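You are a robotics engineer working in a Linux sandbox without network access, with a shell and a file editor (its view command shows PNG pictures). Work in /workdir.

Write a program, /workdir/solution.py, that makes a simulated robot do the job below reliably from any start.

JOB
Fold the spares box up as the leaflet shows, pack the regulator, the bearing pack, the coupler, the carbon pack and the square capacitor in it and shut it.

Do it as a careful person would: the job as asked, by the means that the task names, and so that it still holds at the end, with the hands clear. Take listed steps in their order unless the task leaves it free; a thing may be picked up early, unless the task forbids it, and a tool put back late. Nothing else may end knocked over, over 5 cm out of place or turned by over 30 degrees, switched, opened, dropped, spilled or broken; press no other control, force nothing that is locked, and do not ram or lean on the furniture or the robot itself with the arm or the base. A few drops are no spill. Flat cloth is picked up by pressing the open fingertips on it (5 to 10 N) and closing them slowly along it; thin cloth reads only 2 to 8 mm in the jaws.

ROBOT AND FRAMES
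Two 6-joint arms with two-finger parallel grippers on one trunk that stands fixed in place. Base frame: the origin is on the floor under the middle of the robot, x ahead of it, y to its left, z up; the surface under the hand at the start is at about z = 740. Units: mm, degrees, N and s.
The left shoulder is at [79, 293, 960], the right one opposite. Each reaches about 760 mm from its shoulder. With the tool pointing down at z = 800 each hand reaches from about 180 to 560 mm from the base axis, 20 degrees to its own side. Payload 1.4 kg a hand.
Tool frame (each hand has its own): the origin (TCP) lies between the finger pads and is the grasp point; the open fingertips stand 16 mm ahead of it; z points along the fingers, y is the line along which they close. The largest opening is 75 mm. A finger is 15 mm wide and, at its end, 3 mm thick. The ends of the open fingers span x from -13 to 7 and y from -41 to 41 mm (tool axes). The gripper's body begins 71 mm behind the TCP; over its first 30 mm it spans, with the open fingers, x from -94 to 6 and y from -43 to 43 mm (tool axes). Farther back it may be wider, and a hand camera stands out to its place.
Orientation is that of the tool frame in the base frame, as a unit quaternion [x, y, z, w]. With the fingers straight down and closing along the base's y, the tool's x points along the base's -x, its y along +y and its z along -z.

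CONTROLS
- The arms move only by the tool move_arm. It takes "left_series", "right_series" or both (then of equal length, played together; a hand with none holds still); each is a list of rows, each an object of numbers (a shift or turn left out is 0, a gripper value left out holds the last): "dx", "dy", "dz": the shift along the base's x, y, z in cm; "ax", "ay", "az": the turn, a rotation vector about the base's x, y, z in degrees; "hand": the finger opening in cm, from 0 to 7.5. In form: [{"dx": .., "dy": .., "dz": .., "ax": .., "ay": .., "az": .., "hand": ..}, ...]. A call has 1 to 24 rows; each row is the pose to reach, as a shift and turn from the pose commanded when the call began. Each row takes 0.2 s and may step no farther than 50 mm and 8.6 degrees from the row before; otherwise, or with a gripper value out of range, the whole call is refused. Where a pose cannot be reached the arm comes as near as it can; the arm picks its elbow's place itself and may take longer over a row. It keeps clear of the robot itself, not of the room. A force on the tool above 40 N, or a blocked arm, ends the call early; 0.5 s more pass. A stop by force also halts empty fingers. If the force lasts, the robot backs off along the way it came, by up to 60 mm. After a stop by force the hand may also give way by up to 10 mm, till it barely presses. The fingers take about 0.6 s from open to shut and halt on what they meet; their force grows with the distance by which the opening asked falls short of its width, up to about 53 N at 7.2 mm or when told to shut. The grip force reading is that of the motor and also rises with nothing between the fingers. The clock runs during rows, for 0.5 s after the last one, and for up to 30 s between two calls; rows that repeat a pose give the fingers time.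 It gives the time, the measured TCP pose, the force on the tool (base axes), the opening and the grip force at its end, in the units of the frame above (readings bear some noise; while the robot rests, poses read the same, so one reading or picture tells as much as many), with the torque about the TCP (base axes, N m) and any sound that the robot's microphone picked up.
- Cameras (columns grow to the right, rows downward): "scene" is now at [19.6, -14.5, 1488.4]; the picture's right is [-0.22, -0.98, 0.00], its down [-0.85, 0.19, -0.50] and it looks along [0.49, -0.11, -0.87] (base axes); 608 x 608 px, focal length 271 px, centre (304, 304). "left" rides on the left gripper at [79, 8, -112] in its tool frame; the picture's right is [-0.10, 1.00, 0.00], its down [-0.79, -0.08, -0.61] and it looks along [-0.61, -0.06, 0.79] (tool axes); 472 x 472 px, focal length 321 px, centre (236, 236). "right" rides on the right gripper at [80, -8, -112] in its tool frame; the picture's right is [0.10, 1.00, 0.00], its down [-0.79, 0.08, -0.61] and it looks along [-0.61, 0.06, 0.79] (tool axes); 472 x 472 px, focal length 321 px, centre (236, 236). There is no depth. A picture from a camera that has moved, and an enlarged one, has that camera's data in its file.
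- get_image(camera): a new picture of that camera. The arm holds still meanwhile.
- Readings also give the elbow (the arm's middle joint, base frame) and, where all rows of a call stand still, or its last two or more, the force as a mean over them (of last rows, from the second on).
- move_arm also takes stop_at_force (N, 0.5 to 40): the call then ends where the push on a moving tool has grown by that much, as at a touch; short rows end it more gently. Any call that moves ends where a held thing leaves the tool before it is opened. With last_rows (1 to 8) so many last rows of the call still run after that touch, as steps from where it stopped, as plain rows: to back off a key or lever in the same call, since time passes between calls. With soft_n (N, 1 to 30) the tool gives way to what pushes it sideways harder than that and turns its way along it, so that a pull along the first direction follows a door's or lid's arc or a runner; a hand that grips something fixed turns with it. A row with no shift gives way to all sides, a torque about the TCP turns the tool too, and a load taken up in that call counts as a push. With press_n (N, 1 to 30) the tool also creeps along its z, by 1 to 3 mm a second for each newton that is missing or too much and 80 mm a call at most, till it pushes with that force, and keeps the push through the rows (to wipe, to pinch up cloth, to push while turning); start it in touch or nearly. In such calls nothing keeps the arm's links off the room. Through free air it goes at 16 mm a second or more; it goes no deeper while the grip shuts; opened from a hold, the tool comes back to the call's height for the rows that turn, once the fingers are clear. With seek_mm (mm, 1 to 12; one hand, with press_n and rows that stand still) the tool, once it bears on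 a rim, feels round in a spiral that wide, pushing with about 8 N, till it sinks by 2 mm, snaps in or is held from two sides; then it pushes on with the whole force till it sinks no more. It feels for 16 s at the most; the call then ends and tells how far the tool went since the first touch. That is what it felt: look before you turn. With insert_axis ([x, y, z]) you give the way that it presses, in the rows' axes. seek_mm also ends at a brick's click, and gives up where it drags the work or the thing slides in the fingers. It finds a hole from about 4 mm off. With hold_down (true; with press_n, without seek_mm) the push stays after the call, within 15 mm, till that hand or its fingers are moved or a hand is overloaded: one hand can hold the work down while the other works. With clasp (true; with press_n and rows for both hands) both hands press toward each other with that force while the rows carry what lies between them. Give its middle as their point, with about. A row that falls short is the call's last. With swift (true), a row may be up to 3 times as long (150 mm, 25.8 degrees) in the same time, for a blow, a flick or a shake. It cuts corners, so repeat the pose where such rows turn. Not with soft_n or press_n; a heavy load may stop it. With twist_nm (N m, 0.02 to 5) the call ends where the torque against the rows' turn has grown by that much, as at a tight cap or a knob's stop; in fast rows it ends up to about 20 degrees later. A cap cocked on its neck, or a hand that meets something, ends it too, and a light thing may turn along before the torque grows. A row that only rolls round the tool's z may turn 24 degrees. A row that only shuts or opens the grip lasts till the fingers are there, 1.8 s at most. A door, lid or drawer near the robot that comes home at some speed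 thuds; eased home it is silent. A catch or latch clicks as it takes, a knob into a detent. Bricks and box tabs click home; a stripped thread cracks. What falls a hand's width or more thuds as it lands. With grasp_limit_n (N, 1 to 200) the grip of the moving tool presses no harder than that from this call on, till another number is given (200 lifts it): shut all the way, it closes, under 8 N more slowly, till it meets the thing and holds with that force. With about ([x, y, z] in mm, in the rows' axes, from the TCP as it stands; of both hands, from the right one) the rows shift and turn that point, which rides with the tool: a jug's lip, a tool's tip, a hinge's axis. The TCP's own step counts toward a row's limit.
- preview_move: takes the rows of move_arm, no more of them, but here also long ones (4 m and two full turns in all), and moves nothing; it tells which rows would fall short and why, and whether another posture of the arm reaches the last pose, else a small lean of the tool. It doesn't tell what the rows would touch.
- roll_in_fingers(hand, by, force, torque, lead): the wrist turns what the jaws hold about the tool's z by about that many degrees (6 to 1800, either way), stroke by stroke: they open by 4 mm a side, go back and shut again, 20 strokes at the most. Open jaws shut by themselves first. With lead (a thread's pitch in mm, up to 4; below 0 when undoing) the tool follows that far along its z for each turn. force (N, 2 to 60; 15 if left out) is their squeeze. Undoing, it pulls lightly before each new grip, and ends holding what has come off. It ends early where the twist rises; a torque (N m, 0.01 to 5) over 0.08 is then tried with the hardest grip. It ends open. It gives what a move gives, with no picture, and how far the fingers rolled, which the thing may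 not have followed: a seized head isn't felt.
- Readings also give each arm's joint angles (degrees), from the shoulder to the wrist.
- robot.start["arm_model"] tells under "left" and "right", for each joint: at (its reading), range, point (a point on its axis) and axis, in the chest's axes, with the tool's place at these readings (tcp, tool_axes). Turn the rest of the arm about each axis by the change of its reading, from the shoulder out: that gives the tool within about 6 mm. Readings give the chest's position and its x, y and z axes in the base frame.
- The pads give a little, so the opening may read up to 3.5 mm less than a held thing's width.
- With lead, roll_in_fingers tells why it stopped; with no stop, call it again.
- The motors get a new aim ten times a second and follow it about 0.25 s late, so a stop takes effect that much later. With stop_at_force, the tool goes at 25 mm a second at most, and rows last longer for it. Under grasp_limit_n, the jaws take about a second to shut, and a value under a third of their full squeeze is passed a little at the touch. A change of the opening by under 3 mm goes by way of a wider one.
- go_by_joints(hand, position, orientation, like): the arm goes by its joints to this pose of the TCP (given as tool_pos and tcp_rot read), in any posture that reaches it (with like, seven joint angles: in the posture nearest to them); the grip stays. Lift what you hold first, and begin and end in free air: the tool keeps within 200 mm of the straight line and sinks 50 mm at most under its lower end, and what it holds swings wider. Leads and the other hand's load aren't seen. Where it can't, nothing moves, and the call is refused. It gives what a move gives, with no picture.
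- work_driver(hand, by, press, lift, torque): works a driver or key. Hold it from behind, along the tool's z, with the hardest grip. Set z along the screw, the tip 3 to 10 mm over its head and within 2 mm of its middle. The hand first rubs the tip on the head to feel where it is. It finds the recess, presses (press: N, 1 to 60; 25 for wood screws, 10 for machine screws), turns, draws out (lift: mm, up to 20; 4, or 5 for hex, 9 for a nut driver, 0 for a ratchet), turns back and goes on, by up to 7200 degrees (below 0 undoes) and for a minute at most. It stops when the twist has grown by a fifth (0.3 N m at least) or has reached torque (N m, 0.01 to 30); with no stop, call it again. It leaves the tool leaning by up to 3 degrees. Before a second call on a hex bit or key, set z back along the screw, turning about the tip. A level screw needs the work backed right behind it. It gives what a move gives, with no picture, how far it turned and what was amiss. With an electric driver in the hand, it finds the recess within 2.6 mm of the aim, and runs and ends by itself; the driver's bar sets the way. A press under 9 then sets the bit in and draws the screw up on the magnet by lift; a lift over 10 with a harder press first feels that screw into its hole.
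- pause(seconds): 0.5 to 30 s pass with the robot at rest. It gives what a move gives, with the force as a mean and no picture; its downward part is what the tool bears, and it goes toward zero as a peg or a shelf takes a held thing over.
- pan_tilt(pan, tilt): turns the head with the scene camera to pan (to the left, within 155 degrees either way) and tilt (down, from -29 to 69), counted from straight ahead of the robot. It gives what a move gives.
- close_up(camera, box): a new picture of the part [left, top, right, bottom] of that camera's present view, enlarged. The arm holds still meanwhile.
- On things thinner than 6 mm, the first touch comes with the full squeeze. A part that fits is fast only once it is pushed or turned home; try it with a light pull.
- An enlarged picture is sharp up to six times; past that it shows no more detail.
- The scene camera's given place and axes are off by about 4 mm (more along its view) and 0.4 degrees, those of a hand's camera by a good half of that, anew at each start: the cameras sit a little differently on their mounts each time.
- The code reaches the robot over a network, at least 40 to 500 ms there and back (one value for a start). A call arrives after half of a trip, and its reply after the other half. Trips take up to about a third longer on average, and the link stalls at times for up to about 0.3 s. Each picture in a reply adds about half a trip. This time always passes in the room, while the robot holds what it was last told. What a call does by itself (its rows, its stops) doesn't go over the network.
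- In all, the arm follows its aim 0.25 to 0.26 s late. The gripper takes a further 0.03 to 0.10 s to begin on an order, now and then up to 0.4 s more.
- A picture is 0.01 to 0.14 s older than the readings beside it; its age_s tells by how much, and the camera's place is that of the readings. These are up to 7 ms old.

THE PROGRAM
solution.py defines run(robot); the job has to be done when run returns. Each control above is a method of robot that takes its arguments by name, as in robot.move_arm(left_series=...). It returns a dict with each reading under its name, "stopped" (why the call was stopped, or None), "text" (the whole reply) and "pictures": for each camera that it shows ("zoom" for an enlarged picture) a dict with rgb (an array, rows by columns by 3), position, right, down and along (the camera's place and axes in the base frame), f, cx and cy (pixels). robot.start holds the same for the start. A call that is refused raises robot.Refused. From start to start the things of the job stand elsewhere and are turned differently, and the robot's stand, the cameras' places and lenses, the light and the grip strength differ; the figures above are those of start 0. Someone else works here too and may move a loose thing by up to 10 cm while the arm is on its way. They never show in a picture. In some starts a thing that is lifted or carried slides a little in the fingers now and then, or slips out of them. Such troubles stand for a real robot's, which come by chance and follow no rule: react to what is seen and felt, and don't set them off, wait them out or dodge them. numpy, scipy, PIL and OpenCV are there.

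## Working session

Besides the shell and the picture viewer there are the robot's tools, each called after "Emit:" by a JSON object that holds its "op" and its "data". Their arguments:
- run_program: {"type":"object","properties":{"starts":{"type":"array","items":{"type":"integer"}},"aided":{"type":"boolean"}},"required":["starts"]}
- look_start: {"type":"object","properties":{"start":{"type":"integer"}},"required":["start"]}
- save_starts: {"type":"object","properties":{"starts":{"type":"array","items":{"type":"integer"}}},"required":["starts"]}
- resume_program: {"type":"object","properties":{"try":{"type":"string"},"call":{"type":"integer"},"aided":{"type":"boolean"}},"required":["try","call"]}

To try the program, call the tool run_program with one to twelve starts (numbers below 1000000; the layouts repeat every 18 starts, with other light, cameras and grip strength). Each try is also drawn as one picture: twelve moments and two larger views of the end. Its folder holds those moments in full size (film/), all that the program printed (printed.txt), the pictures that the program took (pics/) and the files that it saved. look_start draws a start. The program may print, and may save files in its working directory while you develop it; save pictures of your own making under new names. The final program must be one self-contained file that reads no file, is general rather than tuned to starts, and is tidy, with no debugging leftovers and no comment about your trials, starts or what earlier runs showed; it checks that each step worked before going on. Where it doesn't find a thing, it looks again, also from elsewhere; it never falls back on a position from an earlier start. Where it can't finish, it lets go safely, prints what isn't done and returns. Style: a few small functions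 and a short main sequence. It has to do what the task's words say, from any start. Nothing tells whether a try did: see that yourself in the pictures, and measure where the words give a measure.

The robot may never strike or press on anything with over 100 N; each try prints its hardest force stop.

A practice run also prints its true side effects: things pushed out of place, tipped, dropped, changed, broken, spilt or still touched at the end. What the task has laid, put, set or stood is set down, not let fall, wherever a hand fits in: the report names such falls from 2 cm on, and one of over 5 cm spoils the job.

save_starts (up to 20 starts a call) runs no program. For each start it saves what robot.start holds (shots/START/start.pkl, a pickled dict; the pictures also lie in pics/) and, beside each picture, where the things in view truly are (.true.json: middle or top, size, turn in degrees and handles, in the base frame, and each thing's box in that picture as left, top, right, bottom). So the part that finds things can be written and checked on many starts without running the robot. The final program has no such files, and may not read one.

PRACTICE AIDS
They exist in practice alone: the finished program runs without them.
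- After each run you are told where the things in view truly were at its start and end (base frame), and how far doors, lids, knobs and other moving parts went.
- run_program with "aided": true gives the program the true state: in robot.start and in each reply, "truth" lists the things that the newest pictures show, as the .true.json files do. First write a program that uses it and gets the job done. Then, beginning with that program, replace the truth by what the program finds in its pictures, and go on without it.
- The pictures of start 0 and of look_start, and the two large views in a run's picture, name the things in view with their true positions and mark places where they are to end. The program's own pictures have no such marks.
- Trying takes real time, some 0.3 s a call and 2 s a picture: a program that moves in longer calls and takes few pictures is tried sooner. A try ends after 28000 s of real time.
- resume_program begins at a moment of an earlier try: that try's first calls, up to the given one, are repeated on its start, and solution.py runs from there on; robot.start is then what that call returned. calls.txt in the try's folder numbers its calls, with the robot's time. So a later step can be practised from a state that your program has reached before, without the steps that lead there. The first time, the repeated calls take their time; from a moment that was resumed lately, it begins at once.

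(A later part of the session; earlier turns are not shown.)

```bash
cd /workdir; cat src/survey.py src/fold.py
```

```text
def grid(low, high, cell, height=TABLE):
    x, y = np.mgrid[low[0]:high[0]:cell, low[1]:high[1]:cell]
    return np.dstack([x, y, np.full(x.shape, height)])


def seen_on(view, state, points):
    """The logarithms of the colours that a picture shows at a grid of points, and where it shows any."""
    pixels = view.project(state, points)
    return np.log(sample(view.smooth, pixels, 0) + 8), sample(view.covered, pixels, 1) == 0


def opened(mask, size):
    return cv2.morphologyEx(mask.astype(np.uint8), cv2.MORPH_OPEN, np.ones((size, size))) > 0


def largest(mask):
    labels = cv2.connectedComponents(mask.astype(np.uint8))[1]
    return mask & (labels == np.bincount(labels[mask], minlength=1).argmax())


def inwards(mask):
    return cv2.distanceTransform(mask.astype(np.uint8), cv2.DIST_L2, 5)


CELL = 4
MAP = grid((-200, -1000), (1200, 1000), CELL)


def cells_of(points):
    cell = np.clip(np.round((points - MAP[0, 0])[..., :2] / CELL), 0, np.subtract(MAP.shape[:2], 1)).astype(int)
    return cell[..., 0], cell[..., 1]


class Room:
    """The table as the head sees it: its near edge, its walls, the card, and whatever else stands on it."""

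    def __init__(self, view, state):
        colour, self.known = seen_on(view, state, MAP)
        red, green, blue = cv2.GaussianBlur(colour, (0, 0), 1).transpose(2, 0, 1)
        near = self.known & (MAP[..., 0] > 200) & (np.hypot(MAP[..., 0], MAP[..., 1]) < 800)
        bare = near & (red - green < np.quantile((red - green)[near], 0.2))
        redder, browner = (shade - np.median(shade[bare]) for shade in (red - green, red - blue))
        seeds = 1 * opened(abs(redder) < 0.045, 3) + 2 * opened(abs(redder) > 0.08, 2)
        regions = cv2.watershed(np.exp(colour).clip(0, 255).astype(np.uint8), np.where(self.known, seeds, 2).astype(np.int32))
        self.bare = opened(regions == 1, 3)
        self.square_up(MAP[opened(self.bare, 7) & (MAP[..., 0] > PLATE[1][0])])
        self.card = largest(opened(self.known & (browner > 0.3) & (self.inside_edge(MAP) > 8) & (self.off_walls(MAP) > 8), 3))
        self.open = (cv2.GaussianBlur((self.bare | self.card) * 1.0, (0, 0), 35 / CELL) > 0.3) & (self.inside_edge(MAP) > 0)
        self.parts, self.clear = {}, np.full(self.bare.shape, 999.0)

    def square_up(self, cells):
        """Find the rectangle whose sides the bare table follows farthest."""
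        ways = rot(Z, np.arange(0, 360, 0.5)) @ X
        ahead = cells[::2] @ ways.T
        ends = np.sort(ahead, axis=0)[-8]
        length = (ahead > ends - 12).sum(0) * 2 * CELL**2 / 12
        sides = np.arange(0, 720, 180) + length.reshape(4, -1).sum(0).argmax()
        front = sides[ends[sides].argmin()]
        self.edge = ways[front], ends[front]
        self.walls = [(ways[i], ends[i]) for i in sides if i != front and length[i] > 300]

    def chart(self, covered):
        """Note how far each cell is from the things that must be left alone."""
        taken = opened(self.known & ~self.bare & ~covered & (self.inside_edge(MAP) > 12) & (self.off_walls(MAP) > 12), 5)
        self.clear = CELL * (inwards(~taken) - inwards(taken))

    def inside_edge(self, points):
        return self.edge[1] - points @ self.edge[0]

    def off_walls(self, points):
        return np.min([end - points @ way for way, end in self.walls + [(Z, 3000)]], axis=0)

    def distance(self, points):
        """The distance to the walls and to other things, taken to rise at 60 degrees from where they are seen to begin."""
        return np.minimum(self.off_walls(points), 0.87 * self.clear[cells_of(points)] + 0.5 * (points[..., 2] - TABLE))

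    def things(self):
        parts = list(self.parts.values())
        return (np.array([part.centre for part in parts]),
                np.array([np.hypot(*part.size[:2]) / 2 - 4 for part in parts])) if parts else None


def find_blank(room):
    """The place and turn at which the flat blank covers the most card and the least bare table."""
    found, worth = [], (room.card * 1.0 - room.bare).astype(np.float32)
    for yaw in np.arange(-180, 180, 2) + heading(room.edge[0]) % 360:
        shape = panel_at(grid((-340, -340), (341, 341), CELL) @ rot(Z, yaw)) >= 0
        cover = cv2.filter2D(worth, -1, shape.astype(np.float32), borderType=cv2.BORDER_CONSTANT)
        found.append((cover.max(), *MAP.reshape(-1, 3)[cover.argmax(), :2], yaw))
    return max(found)[1:]


# The parts in their order: length, width and height of the body, colour, and place in the box.
Kind = namedtuple("Kind", "size colour berth")
KINDS = {"regulator": Kind((44, 44, 21), "white", (-46, 38)), "bearing pack": Kind((40, 40, 18), "blue", (-48, -34)),
         "coupler": Kind((40, 40, 17), "black", (4, 0)), "carbon pack": Kind((50, 28, 20), "green", (46, -36)),
         "square capacitor": Kind((38, 20, 28), "black", (49, 40))}
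Part = namedtuple("Part", "centre yaw size score", defaults=(1,))


def corners_of(name, part):
    ring = polar(0.5, np.arange(0, 360, 15)) if name == "coupler" else span(-0.5, 0.5, -0.5, 0.5)
    return part.centre + np.array([(x, y, z) for x, y in ring for z in (-0.5, 0.5)]) * part.size @ rot(Z, part.yaw).T


def likeness(colour, cell, tint):
    """How much each cell of a map looks like a part of this colour, from 0 to 1."""
    red, green, blue = colour.transpose(2, 0, 1)
    ground = cv2.medianBlur((colour * 45).astype(np.uint8), int(60 / cell) * 2 + 1) / 45
    lighter, grey = green - ground[..., 1], np.interp(np.ptp(colour, axis=2), (0.3, 0.42), (1, 0))
    plain = {"white": np.interp(lighter, (0.05, 0.2), (0, 1)) * grey, "black": np.interp(lighter, (-0.45, -0.2), (1, 0)) * grey}
    if tint in plain:
        return plain[tint]
    greener = green - red - np.maximum(ground[..., 1] - ground[..., 0], 0.05)
    hue = np.minimum(blue - green - 0.12, 2 * greener) if tint == "blue" else np.minimum(greener, green - blue + 0.15)
    hue = np.interp(hue, (0.08, 0.2), (0, 1))
    return np.maximum(hue, sum(plain.values()) * (inwards(~opened(hue > 0.5, int(6 / cell))) < 15 / cell))


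def edge_ways(image, strong):
    """For each cell, how sharp an edge runs there, split by the way that it faces."""
    dx, dy = np.gradient(np.atleast_3d(image), axis=(0, 1))
    ways = np.dstack([(dx * dx - dy * dy).sum(2), 2 * (dx * dy).sum(2)])
    return ways / (np.linalg.norm(ways, axis=2, keepdims=True) + strong**2)


def stencil(name, part, eye, cell, half):
    """What a part looks like in a level map through its middle: its outline's edges, and its colour inside but not around."""
    sight = corners_of(name, part) - eye
    spots = (eye + sight * (part.centre[2] - eye[2]) / sight[:, 2:] - part.centre)[:, 1::-1] / cell + half
    shape = np.zeros((2 * half + 1,) * 2, np.uint8)
    cv2.fillConvexPoly(shape, cv2.convexHull((spots * 16).astype(np.int32)), 1, shift=4)
    edges, around = edge_ways(cv2.GaussianBlur(shape * 1.0, (0, 0), 1), 1), (shape == 0) & (inwards(shape == 0) < 7 / cell)
    return np.dstack([edges / np.linalg.norm(edges, axis=2).sum(), shape / shape.sum() - around / around.sum()])


def sightings(rig, view, name, about, radius, cell=1.0):
    """The places near a point of the table where a part may lie, the best fit first."""
    size, half, slack = KINDS[name].size, int(52 / cell), int(14 / cell)
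    points = grid(about - radius - 70, about + radius + 70, cell, TABLE + size[2] / 2)
    colour, known = seen_on(view, rig.state, points)
    marks = np.dstack([edge_ways(colour, 0.06), likeness(colour, cell, KINDS[name].colour)]) * known[..., None]
    blobs = cv2.GaussianBlur(marks[..., 2], (0, 0), 11 / cell) - cv2.GaussianBlur(marks[..., 2], (0, 0), 24 / cell)
    blobs *= (np.linalg.norm((points - about)[..., :2], axis=2) < radius) & rig.room.open[cells_of(points)]
    for part in (part for key, part in rig.room.parts.items() if key != name):
        blobs *= np.linalg.norm(points - part.centre, axis=2) > 22
    peaks = np.argwhere((blobs == cv2.dilate(blobs, np.ones((slack, slack)))) & (blobs > 0.1))
    found, eye = [], view.pose(rig.state)[0]
    for i, j in peaks:
        near, fits = marks[i - half - slack:i + half + slack + 1, j - half - slack:j + half + slack + 1].astype(np.float32), []
        for yaw in [0] if name == "coupler" else range(0, 90 if size[0] == size[1] else 180, int(4 * cell)):
            shape = stencil(name, Part(points[i, j], yaw, size), eye, cell, half).astype(np.float32)
            _, score, _, (dj, di) = cv2.minMaxLoc(cv2.matchTemplate(near, shape, cv2.TM_CCORR))
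            fits.append(Part(points[i + di - slack, j + dj - slack], yaw, size, score / 2))
        found.append(best(fits))
    return sorted(found, key=lambda part: -part.score)


def lookout(side, spot):
    """A high pose from which a hand's camera sees a spot on the table."""
    way = (spot - BASE[side]) * (1, 1, 0)
    short = np.linalg.norm(way) - np.clip(np.linalg.norm(way) - 130, 290, 470)
    axes = leaning(side, spot, np.degrees(np.arctan2(short + 80, 330)) - 20) @ rot(Z, heading(way)) @ DOWN
    return Step(spot - short * unit(way) + 200 * Z, axes, 75)


def lookouts(rig):
    """Pictures of the table in reach: from the head, then from each hand and the head as the arms swing about."""
    reach = MAP[rig.room.bare & (np.min([np.linalg.norm(MAP - BASE[side], axis=2) for side in HANDS], axis=0) < 800)
                & (MAP[..., 0] > PLATE[1][0])]
    yield scene_view(rig, reach)
    for side, pan in product(HANDS, (-25, 25)):
        pose = lookout(side, BASE[side] + rot(Z, pan) @ X * 500)
        if ease(rig, side, [pose], card_spots(rig.state)) > 0:
            travel(rig, side, pose)
            views = hand_view(rig, side), scene_view(rig, reach)
            park(rig, side)
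            yield from views


def locate(rig, name):
    """Find a part anywhere on the table."""
    for view in lookouts(rig):
        found = [part for rough in sightings(rig, view, name, np.array([450, 0, TABLE]), 680, 2.5)[:3] if rough.score > 0.25
                 for part in sightings(rig, scene_view(rig, rough.centre[None]) if view.camera == "scene" else view, name, rough.centre, 25)]
        [note(rig, f"{name[:3]} {part.score:.2f}", part=(name, part)) for part in sorted(found, key=lambda p: -p.score)[:1]]
        if found and best(found).score > 0.45:
            rig.room.parts[name] = best(found)
            return
    raise Trouble(f"the {name} is not to be seen")


def survey(rig):
    """Draw the arms back and find the table, the blank and the parts."""
    for side, pan in zip(HANDS, (-5, -45)):
        rig.move(side, [parked(side, pan)], 40)
    for _ in range(2):
        rig.overview = View(rig, "scene", rig.robot.get_image(camera="scene")["pictures"]["scene"])
        rig.room = Room(rig.overview, rig.state)
        park(rig, *HANDS)
    rig.state[PLACE] = find_blank(rig.room)
    for name in reversed(KINDS):
        locate(rig, name)
    covered = CELL * inwards(panel_at((MAP - (*rig.state[:2], 0)) @ rot(Z, rig.state[2])) < 0) < 14
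    rig.room.chart(covered | (cdist(MAP.reshape(-1, 3), rig.room.things()[0]).min(1) < 48).reshape(covered.shape))
    if estimate(rig, [box_view(rig)]) < 0.35:
        raise Trouble("the blank is not to be seen")


def calibrate(rig):
    """Let each hand look at the blank from afar and from close by, to learn how far it is from where it reads."""
    for side in HANDS:
        views = [View(rig, side, rig.robot.get_image(camera=side)["pictures"][side])]
        travel(rig, side, lookout(side, panel_frames(rig.state)["floor"][1]))
        rig.arms[side].camera_shift = camera_shift(views + [hand_view(rig, side), View(rig, side, rig.robot.start["pictures"][side])])
        estimate(rig, [hand_view(rig, side)])
        for rolls in ((-60, -30), (30, 60)):
            plan = plans(rig, rig.state, hold_path, dict(HOLDS, y=(-110, -50), roll=rolls), sides=[side])[0]
            travel(rig, side, raised(plan.path(rig.state)[0][0], 50)._replace(width=75))
            estimate(rig, [hand_view(rig, side)])
        park(rig, side)
        note(rig, f"{rig.state[ERROR[side]]} {rig.state[MOUNT[side]]} {rig.arms[side].camera_shift}")


def stance(state, name, along, flip, skew):
    """For a hand at a panel's crease, its jaws closing across it, a maker of steps.

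    A step puts a fingertip (1 the outer, -1 the inner, 0 between them) so far out from the crease and so far up.
    """
    parent, out, crease, outline = PANELS[name]
    R, t = panel_frames(state)[parent]
    axis = np.cross(out, Z)
    origin = t + (middle_of(name) + np.multiply.outer(along, axis) + np.multiply.outer(np.abs(skew), Z / 10)) @ R.T
    upright = rot(Z, flip) @ rot(out, skew) @ np.c_[-axis, out, -Z]
    plane = R @ np.c_[out, Z]

    def step(place, lean, width, finger=0, force=(0, 0), gap=None):
        place = place - polar(finger * (width if gap is None else gap) / 2, -lean)
        return Step(origin + place @ plane.T, R @ rot(axis, -lean) @ upright, width, plane @ force)
    return step


def depth_of(name):
    _, out, crease, outline = PANELS[name]
    return max(np.array(outline) @ out[:2]) - crease


def middle_of(name):
    """The point of a crease that lies across from the middle of the flap's far edge."""
    _, out, _, outline = PANELS[name]
    corners = np.c_[outline, np.zeros(len(outline))]
    return corners[corners @ out > max(corners @ out) - 1].mean(0) - out * depth_of(name)


def squeeze_shapes(depth, pin, bite, angles, most_lean):
    """Fold angle, lean and opening at which jaws pinned beside the crease hold the flap, as far as they can."""
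    for angle in angles:
        face = polar(CARD / 2, angle - 90) + (pin, -CARD / 2)
        edge, tip = polar(depth, angle) + face, polar(depth - bite, angle) + face
        lean = heading(edge) - np.degrees(np.arcsin(min(1, bite / np.hypot(*edge))))
        lean = heading(tip) if angle - heading(tip) > 90 else lean
        if lean > most_lean or edge @ polar(1, lean) < 5:
            return
        yield angle, -lean, max(edge @ polar(1, lean), tip @ polar(1, lean))


STANCES = dict(along=(-50, -25, 0, 25, 50), flip=(0, 180), skew=(0, 6, -6, 13, -13, 20, -20))
PRESS = (0, -25)


def let_go(at, foot, lean):
    return [at(foot, 0.85 * lean, 75, -1, (0, -8)), at((foot[0], 6), 0.7 * lean, 75, -1), at((foot[0], 70), -4, 75, -1)]


def shifted(steps, shift):
    return [step._replace(tip=step.tip + shift) for step in steps]


def touch_down(rig, side, land):
    """Land, once more where the jaws have missed their aim, and tell how far beside it they stand."""
    lead = np.zeros(3)
    for first in (1, -2, -2, -2):
        rig.move(side, shifted(land[first:], lead), 7)
        miss = (rig.tool(side).tip - land[-1].tip) * (1, 1, 0)
        lead -= 0.8 * miss
        if abs(miss @ land[-1].axes[:, 1]) < 1.8:
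            break
    return miss


def peel_path(state, side, name, width=66, level=2, **how):
    """Clamp a flat flap between one fingertip at its edge and one that pins the card, and tip it up."""
    at, depth = stance(state, name, **how), depth_of(name)
    foot = depth + 3 - width, CARD / 2
    return ([at((depth + 5, up), 6, 75, 1) for up in (55, 9, -CARD / 2)],
            [at(foot, level - tilt, width - 7 - tilt / 4, -1, PRESS, width) for tilt in (4, 9, 15, 22, 29, 36, 42)],
            let_go(at, foot, -40))


def family(name):
    """A flap, the panel that bears it, and the panels that it bears."""
    return [each for each in NAMES if name in (each, PANELS[each][0])] + [PANELS[name][0]]


def peel_planner(rig, name):
    return single(rig, partial(peel_path, name=name), STANCES, family(name))


def roll_flap(rig, side, steps, name):
    """Roll the jaws over the pinning fingertip. It presses as hard as the arm may, and they grip as hard as it holds."""
    arm, more = rig.arms[side], 1
    for step in steps:
        force, tilt = more * step.force, abs(step.axes[2, 1])
        press = -force[2] * joint_load(side, inverse(side, step.tip, step.axes)[0], force)[1]
        hard = step.force[2] < -20
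        rig.move(side, [step._replace(force=force)], 6, grip=press * np.interp(tilt, (0.05, 0.25), (0.65, 0.46)) if hard else 18, rest=1)
        more = np.clip(more + hard * (29 - 8 * tilt - np.linalg.norm(arm.force)) / 60, 0.6, 1.25)
        note(rig, f"{arm.opening:.0f}/{now(rig, name)}")


def peel(rig, name):
    """Rock the jaws level until both fingertips bear, close them on the flap's edge, and tip it up."""
    plan, = arrange(rig, peel_planner(rig, name))
    side, arm, depth, lean, moments = plan.side, rig.arms[plan.side], depth_of(name), 6, []
    shift = touch_down(rig, side, approach(rig, plan)[0])
    at = stance(rig.state, name, *(plan.path.keywords[key] for key in STANCES))
    edge = partial(at, (depth + 5, -CARD / 2), finger=1, force=PRESS)
    while arm.grip < 11 and arm.opening > depth + 10 and lean > -5:
        shifted_over = max(moments) - moments[-1] if moments else 0
        closer = arm.width - 3.2 * (shifted_over > 0.3 or arm.width < 75)
        rig.move(side, shifted([edge(lean, arm.width), edge(lean, closer)], shift), 8, rest=1)
        moments.append(arm.moment @ rot(Z, rig.state[2]) @ np.cross(PANELS[name][1], Z))
        lean -= np.interp(max(moments) - moments[-1], (0.3, 1.2), (0.7, 0.2))
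    _, roll, leave = plan.path(rig.state, width=arm.opening, level=lean + 1.5)
    roll_flap(rig, side, shifted(roll, shift), name)
    rig.move(side, shifted(leave, shift), 20)


def roll_over(at, foot, depth, pin, bite, angles):
    shapes = list(squeeze_shapes(depth, pin, bite, np.linspace(*angles, 100), 40))
    shapes = [shapes[i] for i in np.linspace(0, len(shapes) - 1, 9).astype(int)]
    return shapes[0], [at(foot, lean, width - np.interp(angle, (60, 135), (14, 5)), -1, PRESS if angles[0] < 36 else (0, -18), width)
                       for angle, lean, width in shapes], let_go(at, foot, shapes[-1][1])


def flap(state, name):
    """A flap's depth and angle. The wall top and the inner wall fold as one flap."""
    return (53.4, state[ANGLE[name]] + state[ANGLE["inner wall"]]) if name == "wall top" else (depth_of(name), state[ANGLE[name]])


def squeeze_path(state, side, name, peak, **how):
    """Pin the card beside the crease with one fingertip and roll the flap over toward it with the other."""
    depth, angle = flap(state, name)
    at, edge = stance(lying(state), name, **how), polar(depth, angle)
    pin = min(75 - 6 - edge[0], depth + 8, 34 if name == "wall top" else 99)
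    foot, lean = (-pin, CARD / 2), np.interp(angle, (28, 40), (-0.5, -4))
    bite = min(edge[1] + lean - 3, depth - 0.6 * pin)
    (_, start, gap), roll, leave = roll_over(at, foot, depth, pin, bite, (angle, peak))
    start = min(lean, start + 2)
    land = [at((-pin, up), lean, 75, -1) for up in (max(55, height_of(state, name) + 20), 12, CARD / 2)]
    press = 0, np.interp(angle, (25, 35), (-23, -16))
    catch = [at(foot, lean, 75, -1, (0, -10)), at(foot, start, 75, -1, press), at(foot, start, roll[0].width, -1, press, gap)]
    return land, catch + roll, leave + [raised(leave[-1], 70 * ("lid" in name))]


def lying(state):
    return with_angles(state, {"front wall": 0, "back wall": 0, "lid": 0})


def height_of(state, name):
    return on_panels(state, RIM_PANEL, RIM_POINT)[RIM_PANEL == NAMES.index(name), 2].max() - TABLE


def squeeze(rig, name, peak):
    choices = STANCES if name in SIDES else dict(STANCES, along=(-12, 12))
    plan, = arrange(rig, single(rig, partial(squeeze_path, name=name, peak=peak), choices, NAMES if "lid" in name else family(name)))
    land, roll, leave = approach(rig, plan)
    shift = touch_down(rig, plan.side, land)
    roll_flap(rig, plan.side, shifted(roll, shift), name)
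    rig.robot.pause(seconds=8)
    rig.move(plan.side, shifted(leave, shift), 20)


def grab_path(state, side, name, peak, **how):
    """Take a flap that stands clear of the table between the pads and turn it up."""
    at = stance(lying(state), name, **how)
    land = [at((5, up), 40, 66, -1) for up in (130, 75, 46)]
    bend = [at((5, 4 + polar(width, 40)[1]), 40, width, -1) for width in (45, 28, 21, 14, 7)]
    bend += [at(polar(9, angle), 90 - angle, 0) for angle in np.linspace(50, peak, 4)]
    return land, bend, [at((6, 35), 25, 0), at((2, 45), 25, 60, -1), at((2, 130), 15, 60, -1)]


GRABS = dict(along=(-15, 15), flip=(0, 180), skew=(0, 15, -15, 30, -30, 45, -45))


def grab_planner(rig, name):
    return single(rig, partial(grab_path, name=name, peak=85), GRABS, ["lid", name])


def grab(rig, name):
    plan, = arrange(rig, grab_planner(rig, name))
    land, bend, leave = approach(rig, plan)
    rig.move(plan.side, land, 10)
    for stage in (bend[:2], bend[2:3], bend[3:4], bend[4:5], bend[5:6], bend[6:]):
        rig.move(plan.side, stage, 8, grip=30, rest=1)
        tell(rig, "grab", plan.side)
    rig.move(plan.side, leave, 15)
```

```bash
cd /workdir; cat src/push.py src/swing.py
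```

```text
DOWN = np.diag([-1.0, 1, -1])
SHUT_FINGERS = np.array([(x, y * (2.5 + up / 7), -up) for up in np.arange(0, 50, 4.0)
                         for x in (6, -6 - 0.9 * up) for y in (1, -1)])


def leaning(side, point, lean, sway=0):
    """The turn that makes hanging fingers at a point lean away from the shoulder and sway across that."""
    way = heading(point - BASE[side])
    return rot(Z, way) @ rot(Y, -lean) @ rot(X, sway) @ rot(Z, -way)


def with_angles(state, angles):
    state = state.copy()
    state[[ANGLE[name] for name in angles]] = list(angles.values())
    return state


def hold_path(state, side, x, y, roll, lean, sway):
    """Shut fingers come down on the floor of the box."""
    R, t = panel_frames(state)["floor"]
    spot = t + np.stack([x, y, x * 0 + CARD / 2], -1) @ R.T
    hold = Step(spot, leaning(side, spot, lean, sway) @ rot(Z, heading(spot - BASE[side]) + roll) @ DOWN, 0, -18 * Z)
    return [raised(hold, 75), raised(hold, 10), hold],


HOLDS = dict(x=(-50, 0, 50), y=(-110, -50, 0, 55, 150), roll=(-80, 0, 80), lean=(0, 15, 30, 42), sway=(-20, 0, 20))


def with_hold(rig, maker, choices, touches, holds, stages=3):
    """A planner for work of one hand whose first stages leave the other room to hold the box down."""
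    def planner(state):
        teams = []
        for work in plans(rig, state, maker, choices, touches)[:6]:
            if work.score < -5 or teams and worst(teams[-1]) > min(8, work.score):
                break
            beside = swept(work.side, sum(work.path(state)[:stages], []), 25)
            teams.append((work, plans(rig, state, hold_path, holds, (), [other(work.side)], beside)[0]))
        return max(teams, key=worst, default=(work, work))
    return planner


@contextmanager
def held_down(rig, hold):
    above, near, down = hold.path(rig.state)[0]
    travel(rig, hold.side, above)
    rig.move(hold.side, [near, down._replace(force=-3 * Z)], 12)
    rig.move(hold.side, [down._replace(tip=rig.tool(hold.side).tip)], 12)
    yield
    rig.move(hold.side, [raised(down, 0), above], 15)


def ear_path(state, side, name, peak, first, last, lean, sway):
    """Shut fingers come down behind an ear and push it round its crease, low down and tips first."""
    _, out, crease, outline = PANELS[name]
    path = []
    for angle in np.linspace(state[ANGLE[name]] - 22, peak, 9):
        R, t = panel_frames(with_angles(state, {name: angle}))[name]
        spot, push = t + R @ (out * (crease + 42) + (103 * np.sign(outline[0][0]), 0, -CARD / 2)), R[:, 2]
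        axes = leaning(side, spot, lean, sway) @ rot(Z, heading(-push) + first + (last - first) * max(0, angle) / peak) @ DOWN
        ahead = np.degrees(np.arcsin(axes[..., :2, 2] @ push[:2]))
        axes = rot(unit(np.cross(push, Z)), np.maximum(0, np.interp(angle, (35, 90), (14, -25)) - ahead)) @ axes
        corners = SHUT_FINGERS @ np.swapaxes(axes, -1, -2)
        leading = np.where(corners[..., 2] < 34, corners @ R @ (Z - 0.5 * out), -99).argmax(-1)
        lead = np.einsum("...ij,...j->...i", axes, SHUT_FINGERS[leading])
        lead = lead + np.multiply.outer(np.maximum(0, (corners[..., :12, :] @ R @ out).min(-1) - lead @ R @ out), R @ out)
        force = push * np.interp(angle - state[ANGLE[name]], (0, 15), (0, 1.2))
        path.append(Step((spot - lead) * (1, 1, 0) + (TABLE + 13) * Z, axes, 0, force))
    overhang = panel_frames(state)[name][0][:, 0] * np.sign(outline[0][0]) * (42, 42, 0)
    (start,), (off,) = shifted(path[:1], overhang), shifted(path[-1:], (18 * R @ out - 12 * push) * (1, 1, 0))
    return [raised(start, 60)], [start] + path, [raised(off, 0), raised(off, 60)]


EAR_PUSHES = dict(first=(-80, -30, 0, 30, 80), last=(-140, -110, -55, 0, 55, 110, 140), lean=(-28, -14, 0, 12, 24), sway=(-22, 0, 22))


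def ear_planner(rig, name):
    return with_hold(rig, partial(ear_path, name=name, peak=155), EAR_PUSHES, [name], HOLDS)


def push_ear(rig, name):
    work, hold = arrange(rig, ear_planner(rig, name))
    with held_down(rig, hold):
        _, push, leave = approach(rig, work)
        rig.move(work.side, push, 10, rest=12)
        tell(rig, "ear", work.side)
        rig.move(work.side, leave, 20)
    return {name: 87, PANELS[name][0]: 78}


def pinch_path(state, side, name, moves, **how):
    """Pinch a standing wall, carry it through some moves (each a turn and a shift), and let go at the last."""
    at, out = stance(state, name, **how), polar(40, state[ANGLE[name]])[0]
    down = [at((out, 80), 0, 45), at((out, 15), 0, 45), at((out / 2, 13), 0, 22), at((0, 13), 0, 0)]

    def carried(step, R, t):
        return step._replace(tip=step.tip @ R.T + t, axes=R @ step.axes)
    up = [at((0, 13), 0, 0), at((2, 15), 0, 40), at((2, 80), 0, 40)]
    return down, [carried(down[-1], *move) for move in moves], [carried(step, *moves[-1]) for step in up]


def tipping(state, name, angle):
    """The move of the tray that folds a crease to this angle while its flap stays on the table."""
    (R, t), (S, s) = (panel_frames(with_angles(state, {name: a}))[name] for a in (0, angle))
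    return R @ S.T, t - R @ S.T @ s


PINCHES = dict(along=(-55, -25, 0, 25, 55), flip=(0, 180), skew=(0, 10, -10, 20, -20, 30, -30))


def sliding(state, place):
    """The moves that take the box step by step to another place."""
    R, t = panel_frames(state)["floor"]
    frames = [panel_frames(between)["floor"] for between in np.linspace(state, placed(state, place), 7)]
    return [(S @ R.T, s - S @ R.T @ t + up * Z) for (S, s), up in zip(frames + frames[-1:], [6] * 7 + [0])]


def upright_sides(state):
    return [wall for wall in SIDES if state[ANGLE[wall]] > 55]


def pinches(rig, state, moves):
    return [plan for wall in upright_sides(state)
            for plan in plans(rig, state, partial(pinch_path, name=wall, moves=moves), PINCHES, NAMES)]


def slide(rig, stop):
    plan = best(pinches(rig, rig.state, sliding(rig.state, stop)))
    down, along, up = approach(rig, plan)
    rig.move(plan.side, down, 12, grip=30, rest=2)
    rig.move(plan.side, along, 12, grip=30, rest=2)
    rig.state[PLACE] = stop
    rig.move(plan.side, up, 12, grip=30)
    review(rig)


PLACES = np.array(list(product(range(265, 561, 20), range(-320, 321, 20), range(-25, 246, 10))), float)


def placed(state, place):
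    return np.r_[place, state[3:]]


def apart(places, place):
    return np.linalg.norm((places - place) * (1, 1, 2), axis=-1)


def box_room(rig, places):
    """The least room that the box would have at some places, to the things about it and before it would tip off the table."""
    middle = places * (1, 1, 0)
    spots = on_panels(placed(lying(rig.state), 0 * Z), RIM_PANEL[::5], RIM_POINT[::5]) @ rot(Z, -places[..., 2]) + middle[..., None, :]
    gaps = [np.linalg.norm(spots - part.centre, axis=-1) - np.hypot(*part.size[:2]) / 2 - 6
            for name, part in rig.room.parts.items() if name not in rig.packed]
    gaps = np.min([rig.room.distance(spots * (1, 1, 0) + TABLE * Z) - 15, to_robot(spots) - 20, *gaps], axis=(0, -1))
    return np.min([gaps, rig.room.inside_edge(spots.mean(-2)) - 70, rig.room.inside_edge(middle) - 55], axis=0)


def route(rig, start, end, stops, legs=3):
    """The stops on a way for the box from one place to another, each made with one pinch. Empty if there is none."""
    state, least = placed(rig.state, start), min(0, box_room(rig, start)) - 3
    stops = np.r_[[end], stops[np.argsort(apart(stops, start) ** 2 * (legs - 1) + apart(stops, end) ** 2)[:400 * (legs > 1)]]]
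    clear = np.min([box_room(rig, np.linspace(place, stops, 7)) for place in (start, end)], axis=(0, 1)) > least
    for stop in stops[clear][:13:4]:
        if best(pinches(rig, state, sliding(state, stop))).score > 0:
            rest = route(rig, stop, end, stops, legs - 1) if apart(stop, end) else []
            if rest or not apart(stop, end):
                return [stop] + rest
    return []


def better_place(rig, planner, score):
    """The route to the place for the box that best combines more ease for some work with a short way there."""
    here, places, tried = rig.state[PLACE], PLACES[box_room(rig, PLACES) > 0], set()
    hopes = np.minimum(10, max(score, -50) + apart(places, here))
    while upright_sides(rig.state) and np.any(better := hopes > max(score + 3, -4)):
        i = np.argmax(hopes - apart(places, here) / 50 + 99 * better)
        if i not in tried:
            tried.add(i)
            hopes = np.minimum(hopes, max(worst(planner(placed(rig.state, places[i]))), -50) + apart(places, places[i]))
        elif way := route(rig, here, places[i], places):
            return way
        else:
            hopes[apart(places, places[i]) < 30] = -99
    return []


def arrange(rig, planner):
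    """Slide the box to where some work is easy, unless it is easy enough here, and give the plans for that work."""
    team = planner(rig.state)
    for enough in (3, -1, -1, -1):
        if worst(team) >= enough:
            break
        way = better_place(rig, planner, worst(team))
        for stop in way:
            slide(rig, stop)
        if not way and worst(team) < -3:
            with ignoring(rig, *KINDS):
                way = better_place(rig, planner, worst(team))
            clear_table(rig, way)
        team = planner(rig.state)
    show(*team)
    if worst(team) < -8:
        raise Trouble("there is no room for the hands")
    return team


def bow_planner(rig, name, peak):
    """A planner for taking the tray by a side and tipping it onto a flat flap."""
    def planner(state):
        moves = [tipping(state, name, peak * share) for share in np.sin(np.linspace(0, np.pi, 9))]
        swung = on_panels(state, SPOT_PANEL, SPOTS)[SPOTS @ PANELS[name][1] < -150] @ moves[4][0].T + moves[4][1]
        card = swung, -15 if name == "front wall" else -50
        R, t = panel_frames(state)["floor"]
        room = min(swing_room(state, moves), rig.room.inside_edge(t + R @ PANELS[name][1] * 170))
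        return [best(plan._replace(score=min(plan.score, ease(rig, plan.side, plan.path(state)[1][4:5], card), room))
                     for plan in pinches(rig, state, moves))]
    return planner


def swing_room(state, moves):
    spots = on_panels(state, SPOT_PANEL, SPOTS)
    stops = np.array([spots @ R.T + t for R, t in moves])
    return to_robot(np.linspace(stops[:-1], stops[1:], 8)).min() - 20


def bow(rig, name, peak):
    plan, = arrange(rig, bow_planner(rig, name, peak))
    down, tip, up = approach(rig, plan)
    rig.move(plan.side, down, 12, rest=3)
    rig.move(plan.side, [step._replace(force=-4 * Z) for step in tip[:5]], 10, rest=25)
    tell(rig, "tipped", plan.side)
    rig.move(plan.side, tip[5:] + up, 14)
    look_over(rig, name)


def look_over(rig, name):
    """Take a hand to where its camera sees a flap well."""
    R, t = panel_frames(rig.state)[name]
    spot = R @ middle_of(name) + t
    side = max(HANDS, key=lambda side: min(0, ease(rig, side, [lookout(side, spot)])) + np.linalg.norm(spot - BASE[side]) / 100)
    park(rig, other(side))
    travel(rig, side, lookout(side, spot))


def raise_path(state, side, **how):
    """A leaning finger goes under the front wall and raises it."""
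    at, start = partial(stance(state, "front wall", **how), finger=1), state[ANGLE["front wall"]]
    top = state[ANGLE["wall top"]] + state[ANGLE["inner wall"]]
    rise = []
    for angle in np.linspace(start, 84, 6):
        corner = polar(50, angle)
        up = max(5, corner[1] * 0.66)
        ends = [corner * min(1, up / corner[1]), corner, corner + polar(54, angle + top)]
        rise.append((max(x - (z - up) * np.tan(np.radians(LEAN)) for x, z in ends) + 2, up))
    clear = max(50, (polar(50, start) + polar(54, start + top))[0]) + 12
    return ([at((clear + 10, 80), LEAN, 75)], [at(place, LEAN, 75) for place in [(clear, 8)] + rise],
            [at(place, LEAN, 75) for place in ((45, 35), (85, 60), (90, 100))])


def snap_path(state, side, **how):
    """One finger goes under the straight front panels, the other pins the front wall, and they turn up what lies beyond."""
    at, clear = stance(state, "front wall", **how), polar(104, state[ANGLE["front wall"]])[0] + 12

    def bent(slope, lean, gap, press):
        return at(polar(31, slope + 3), lean, gap - 4, -1, polar(press, 0.7 * slope - 90), gap)
    return ([at((clear + 10, 80), LEAN, 75, 1)],
            [at((clear, 7), LEAN, 75, 1), at((70, 7), LEAN, 75, 1), at((50, 9), 46, 60, 1), at((37, 11), 38, 45, 1)],
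            [bent(40, 38, 17, 0), bent(34, 32, 20, 4), bent(28, 25, 23, 7), bent(21, 19, 26, 9)],
            [bent(12, 12, 28, 11), bent(0, 0, 30, 15), bent(0, -13, 28, 17), bent(0, -24, 26, 17), bent(0, -34, 22, 17)],
            let_go(at, (31, CARD / 2), -34))


def roll_path(state, side, **how):
    """One finger raises the front wall, the other turns the inner wall down behind it, and the jaws press it home."""
    at, (above, rise, _) = partial(stance(state, "front wall", **how), finger=1), raise_path(state, side, **how)
    rise += [at((4, 34), LEAN, 48), at((4, 34), 34, 48), at((4, 33), 22, 46)]
    over = [at((3, 28), 15, 44), at((3, 22), 11, 42), at((3, 16), 7, 34), at((2, 14), 2, 27)]
    home = [at((x, 16), lean, width, force=(0, -5), gap=max(width, 10))
            for x, lean, width in ((8, -10, 29), (8, -10, 22), (8, -10, 16), (8, -10, 10), (8, -10, 0), (2, 0, 0), (1, 4, 0))]
    return above, rise, over, home, [at((5, 16), -4, 0, force=(0, -5), gap=10)], [at((12, 14), 0, 36), at((12, 110), 0, 36)]


LEAN = 48
ROLLS = dict(along=(-10, 10), flip=(0, 180), skew=(0, 12, -12, 24, -24))
FLOOR_HOLDS = dict(HOLDS, y=(-10, 15))


def snap(rig, name):
    work, hold = arrange(rig, with_hold(rig, snap_path, dict(ROLLS, skew=(0, 6, -7, -14, -22)), NAMES, FLOOR_HOLDS))
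    with held_down(rig, hold):
        _, under, bend, over, leave = approach(rig, work)
        rig.guide(work.side, under, most=8, lift=5)
        roll_flap(rig, work.side, bend, name)
    park(rig, hold.side)
    roll_flap(rig, work.side, over, name)
    rig.robot.pause(seconds=8)
    rig.move(work.side, leave, 20)
    return {"front wall": 10, name: 60}


def raise_wall(rig, name):
    work, hold = arrange(rig, with_hold(rig, raise_path, ROLLS, NAMES, FLOOR_HOLDS))
    with held_down(rig, hold):
        _, rise, leave = approach(rig, work)
        rig.guide(work.side, rise, most=14, lift=7)
        rig.move(work.side, leave, 15)


def roll_wall(rig, name):
    work, hold = arrange(rig, with_hold(rig, roll_path, ROLLS, NAMES, FLOOR_HOLDS, stages=2))
    with held_down(rig, hold):
        _, rise, over, home, settle, leave = approach(rig, work)
        force = rig.guide(work.side, rise, most=14, lift=7)
    park(rig, hold.side)
    rig.guide(work.side, [step._replace(force=force) for step in over], most=16, lift=2)
    for step in home:
        rig.move(work.side, [step], 8, grip=30, rest=2)
        tell(rig, "home", work.side)
    rig.move(work.side, settle, 8, grip=8, rest=5)
    tell(rig, "soft", work.side)
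    rig.move(work.side, leave, 15)
    return FRONT
```

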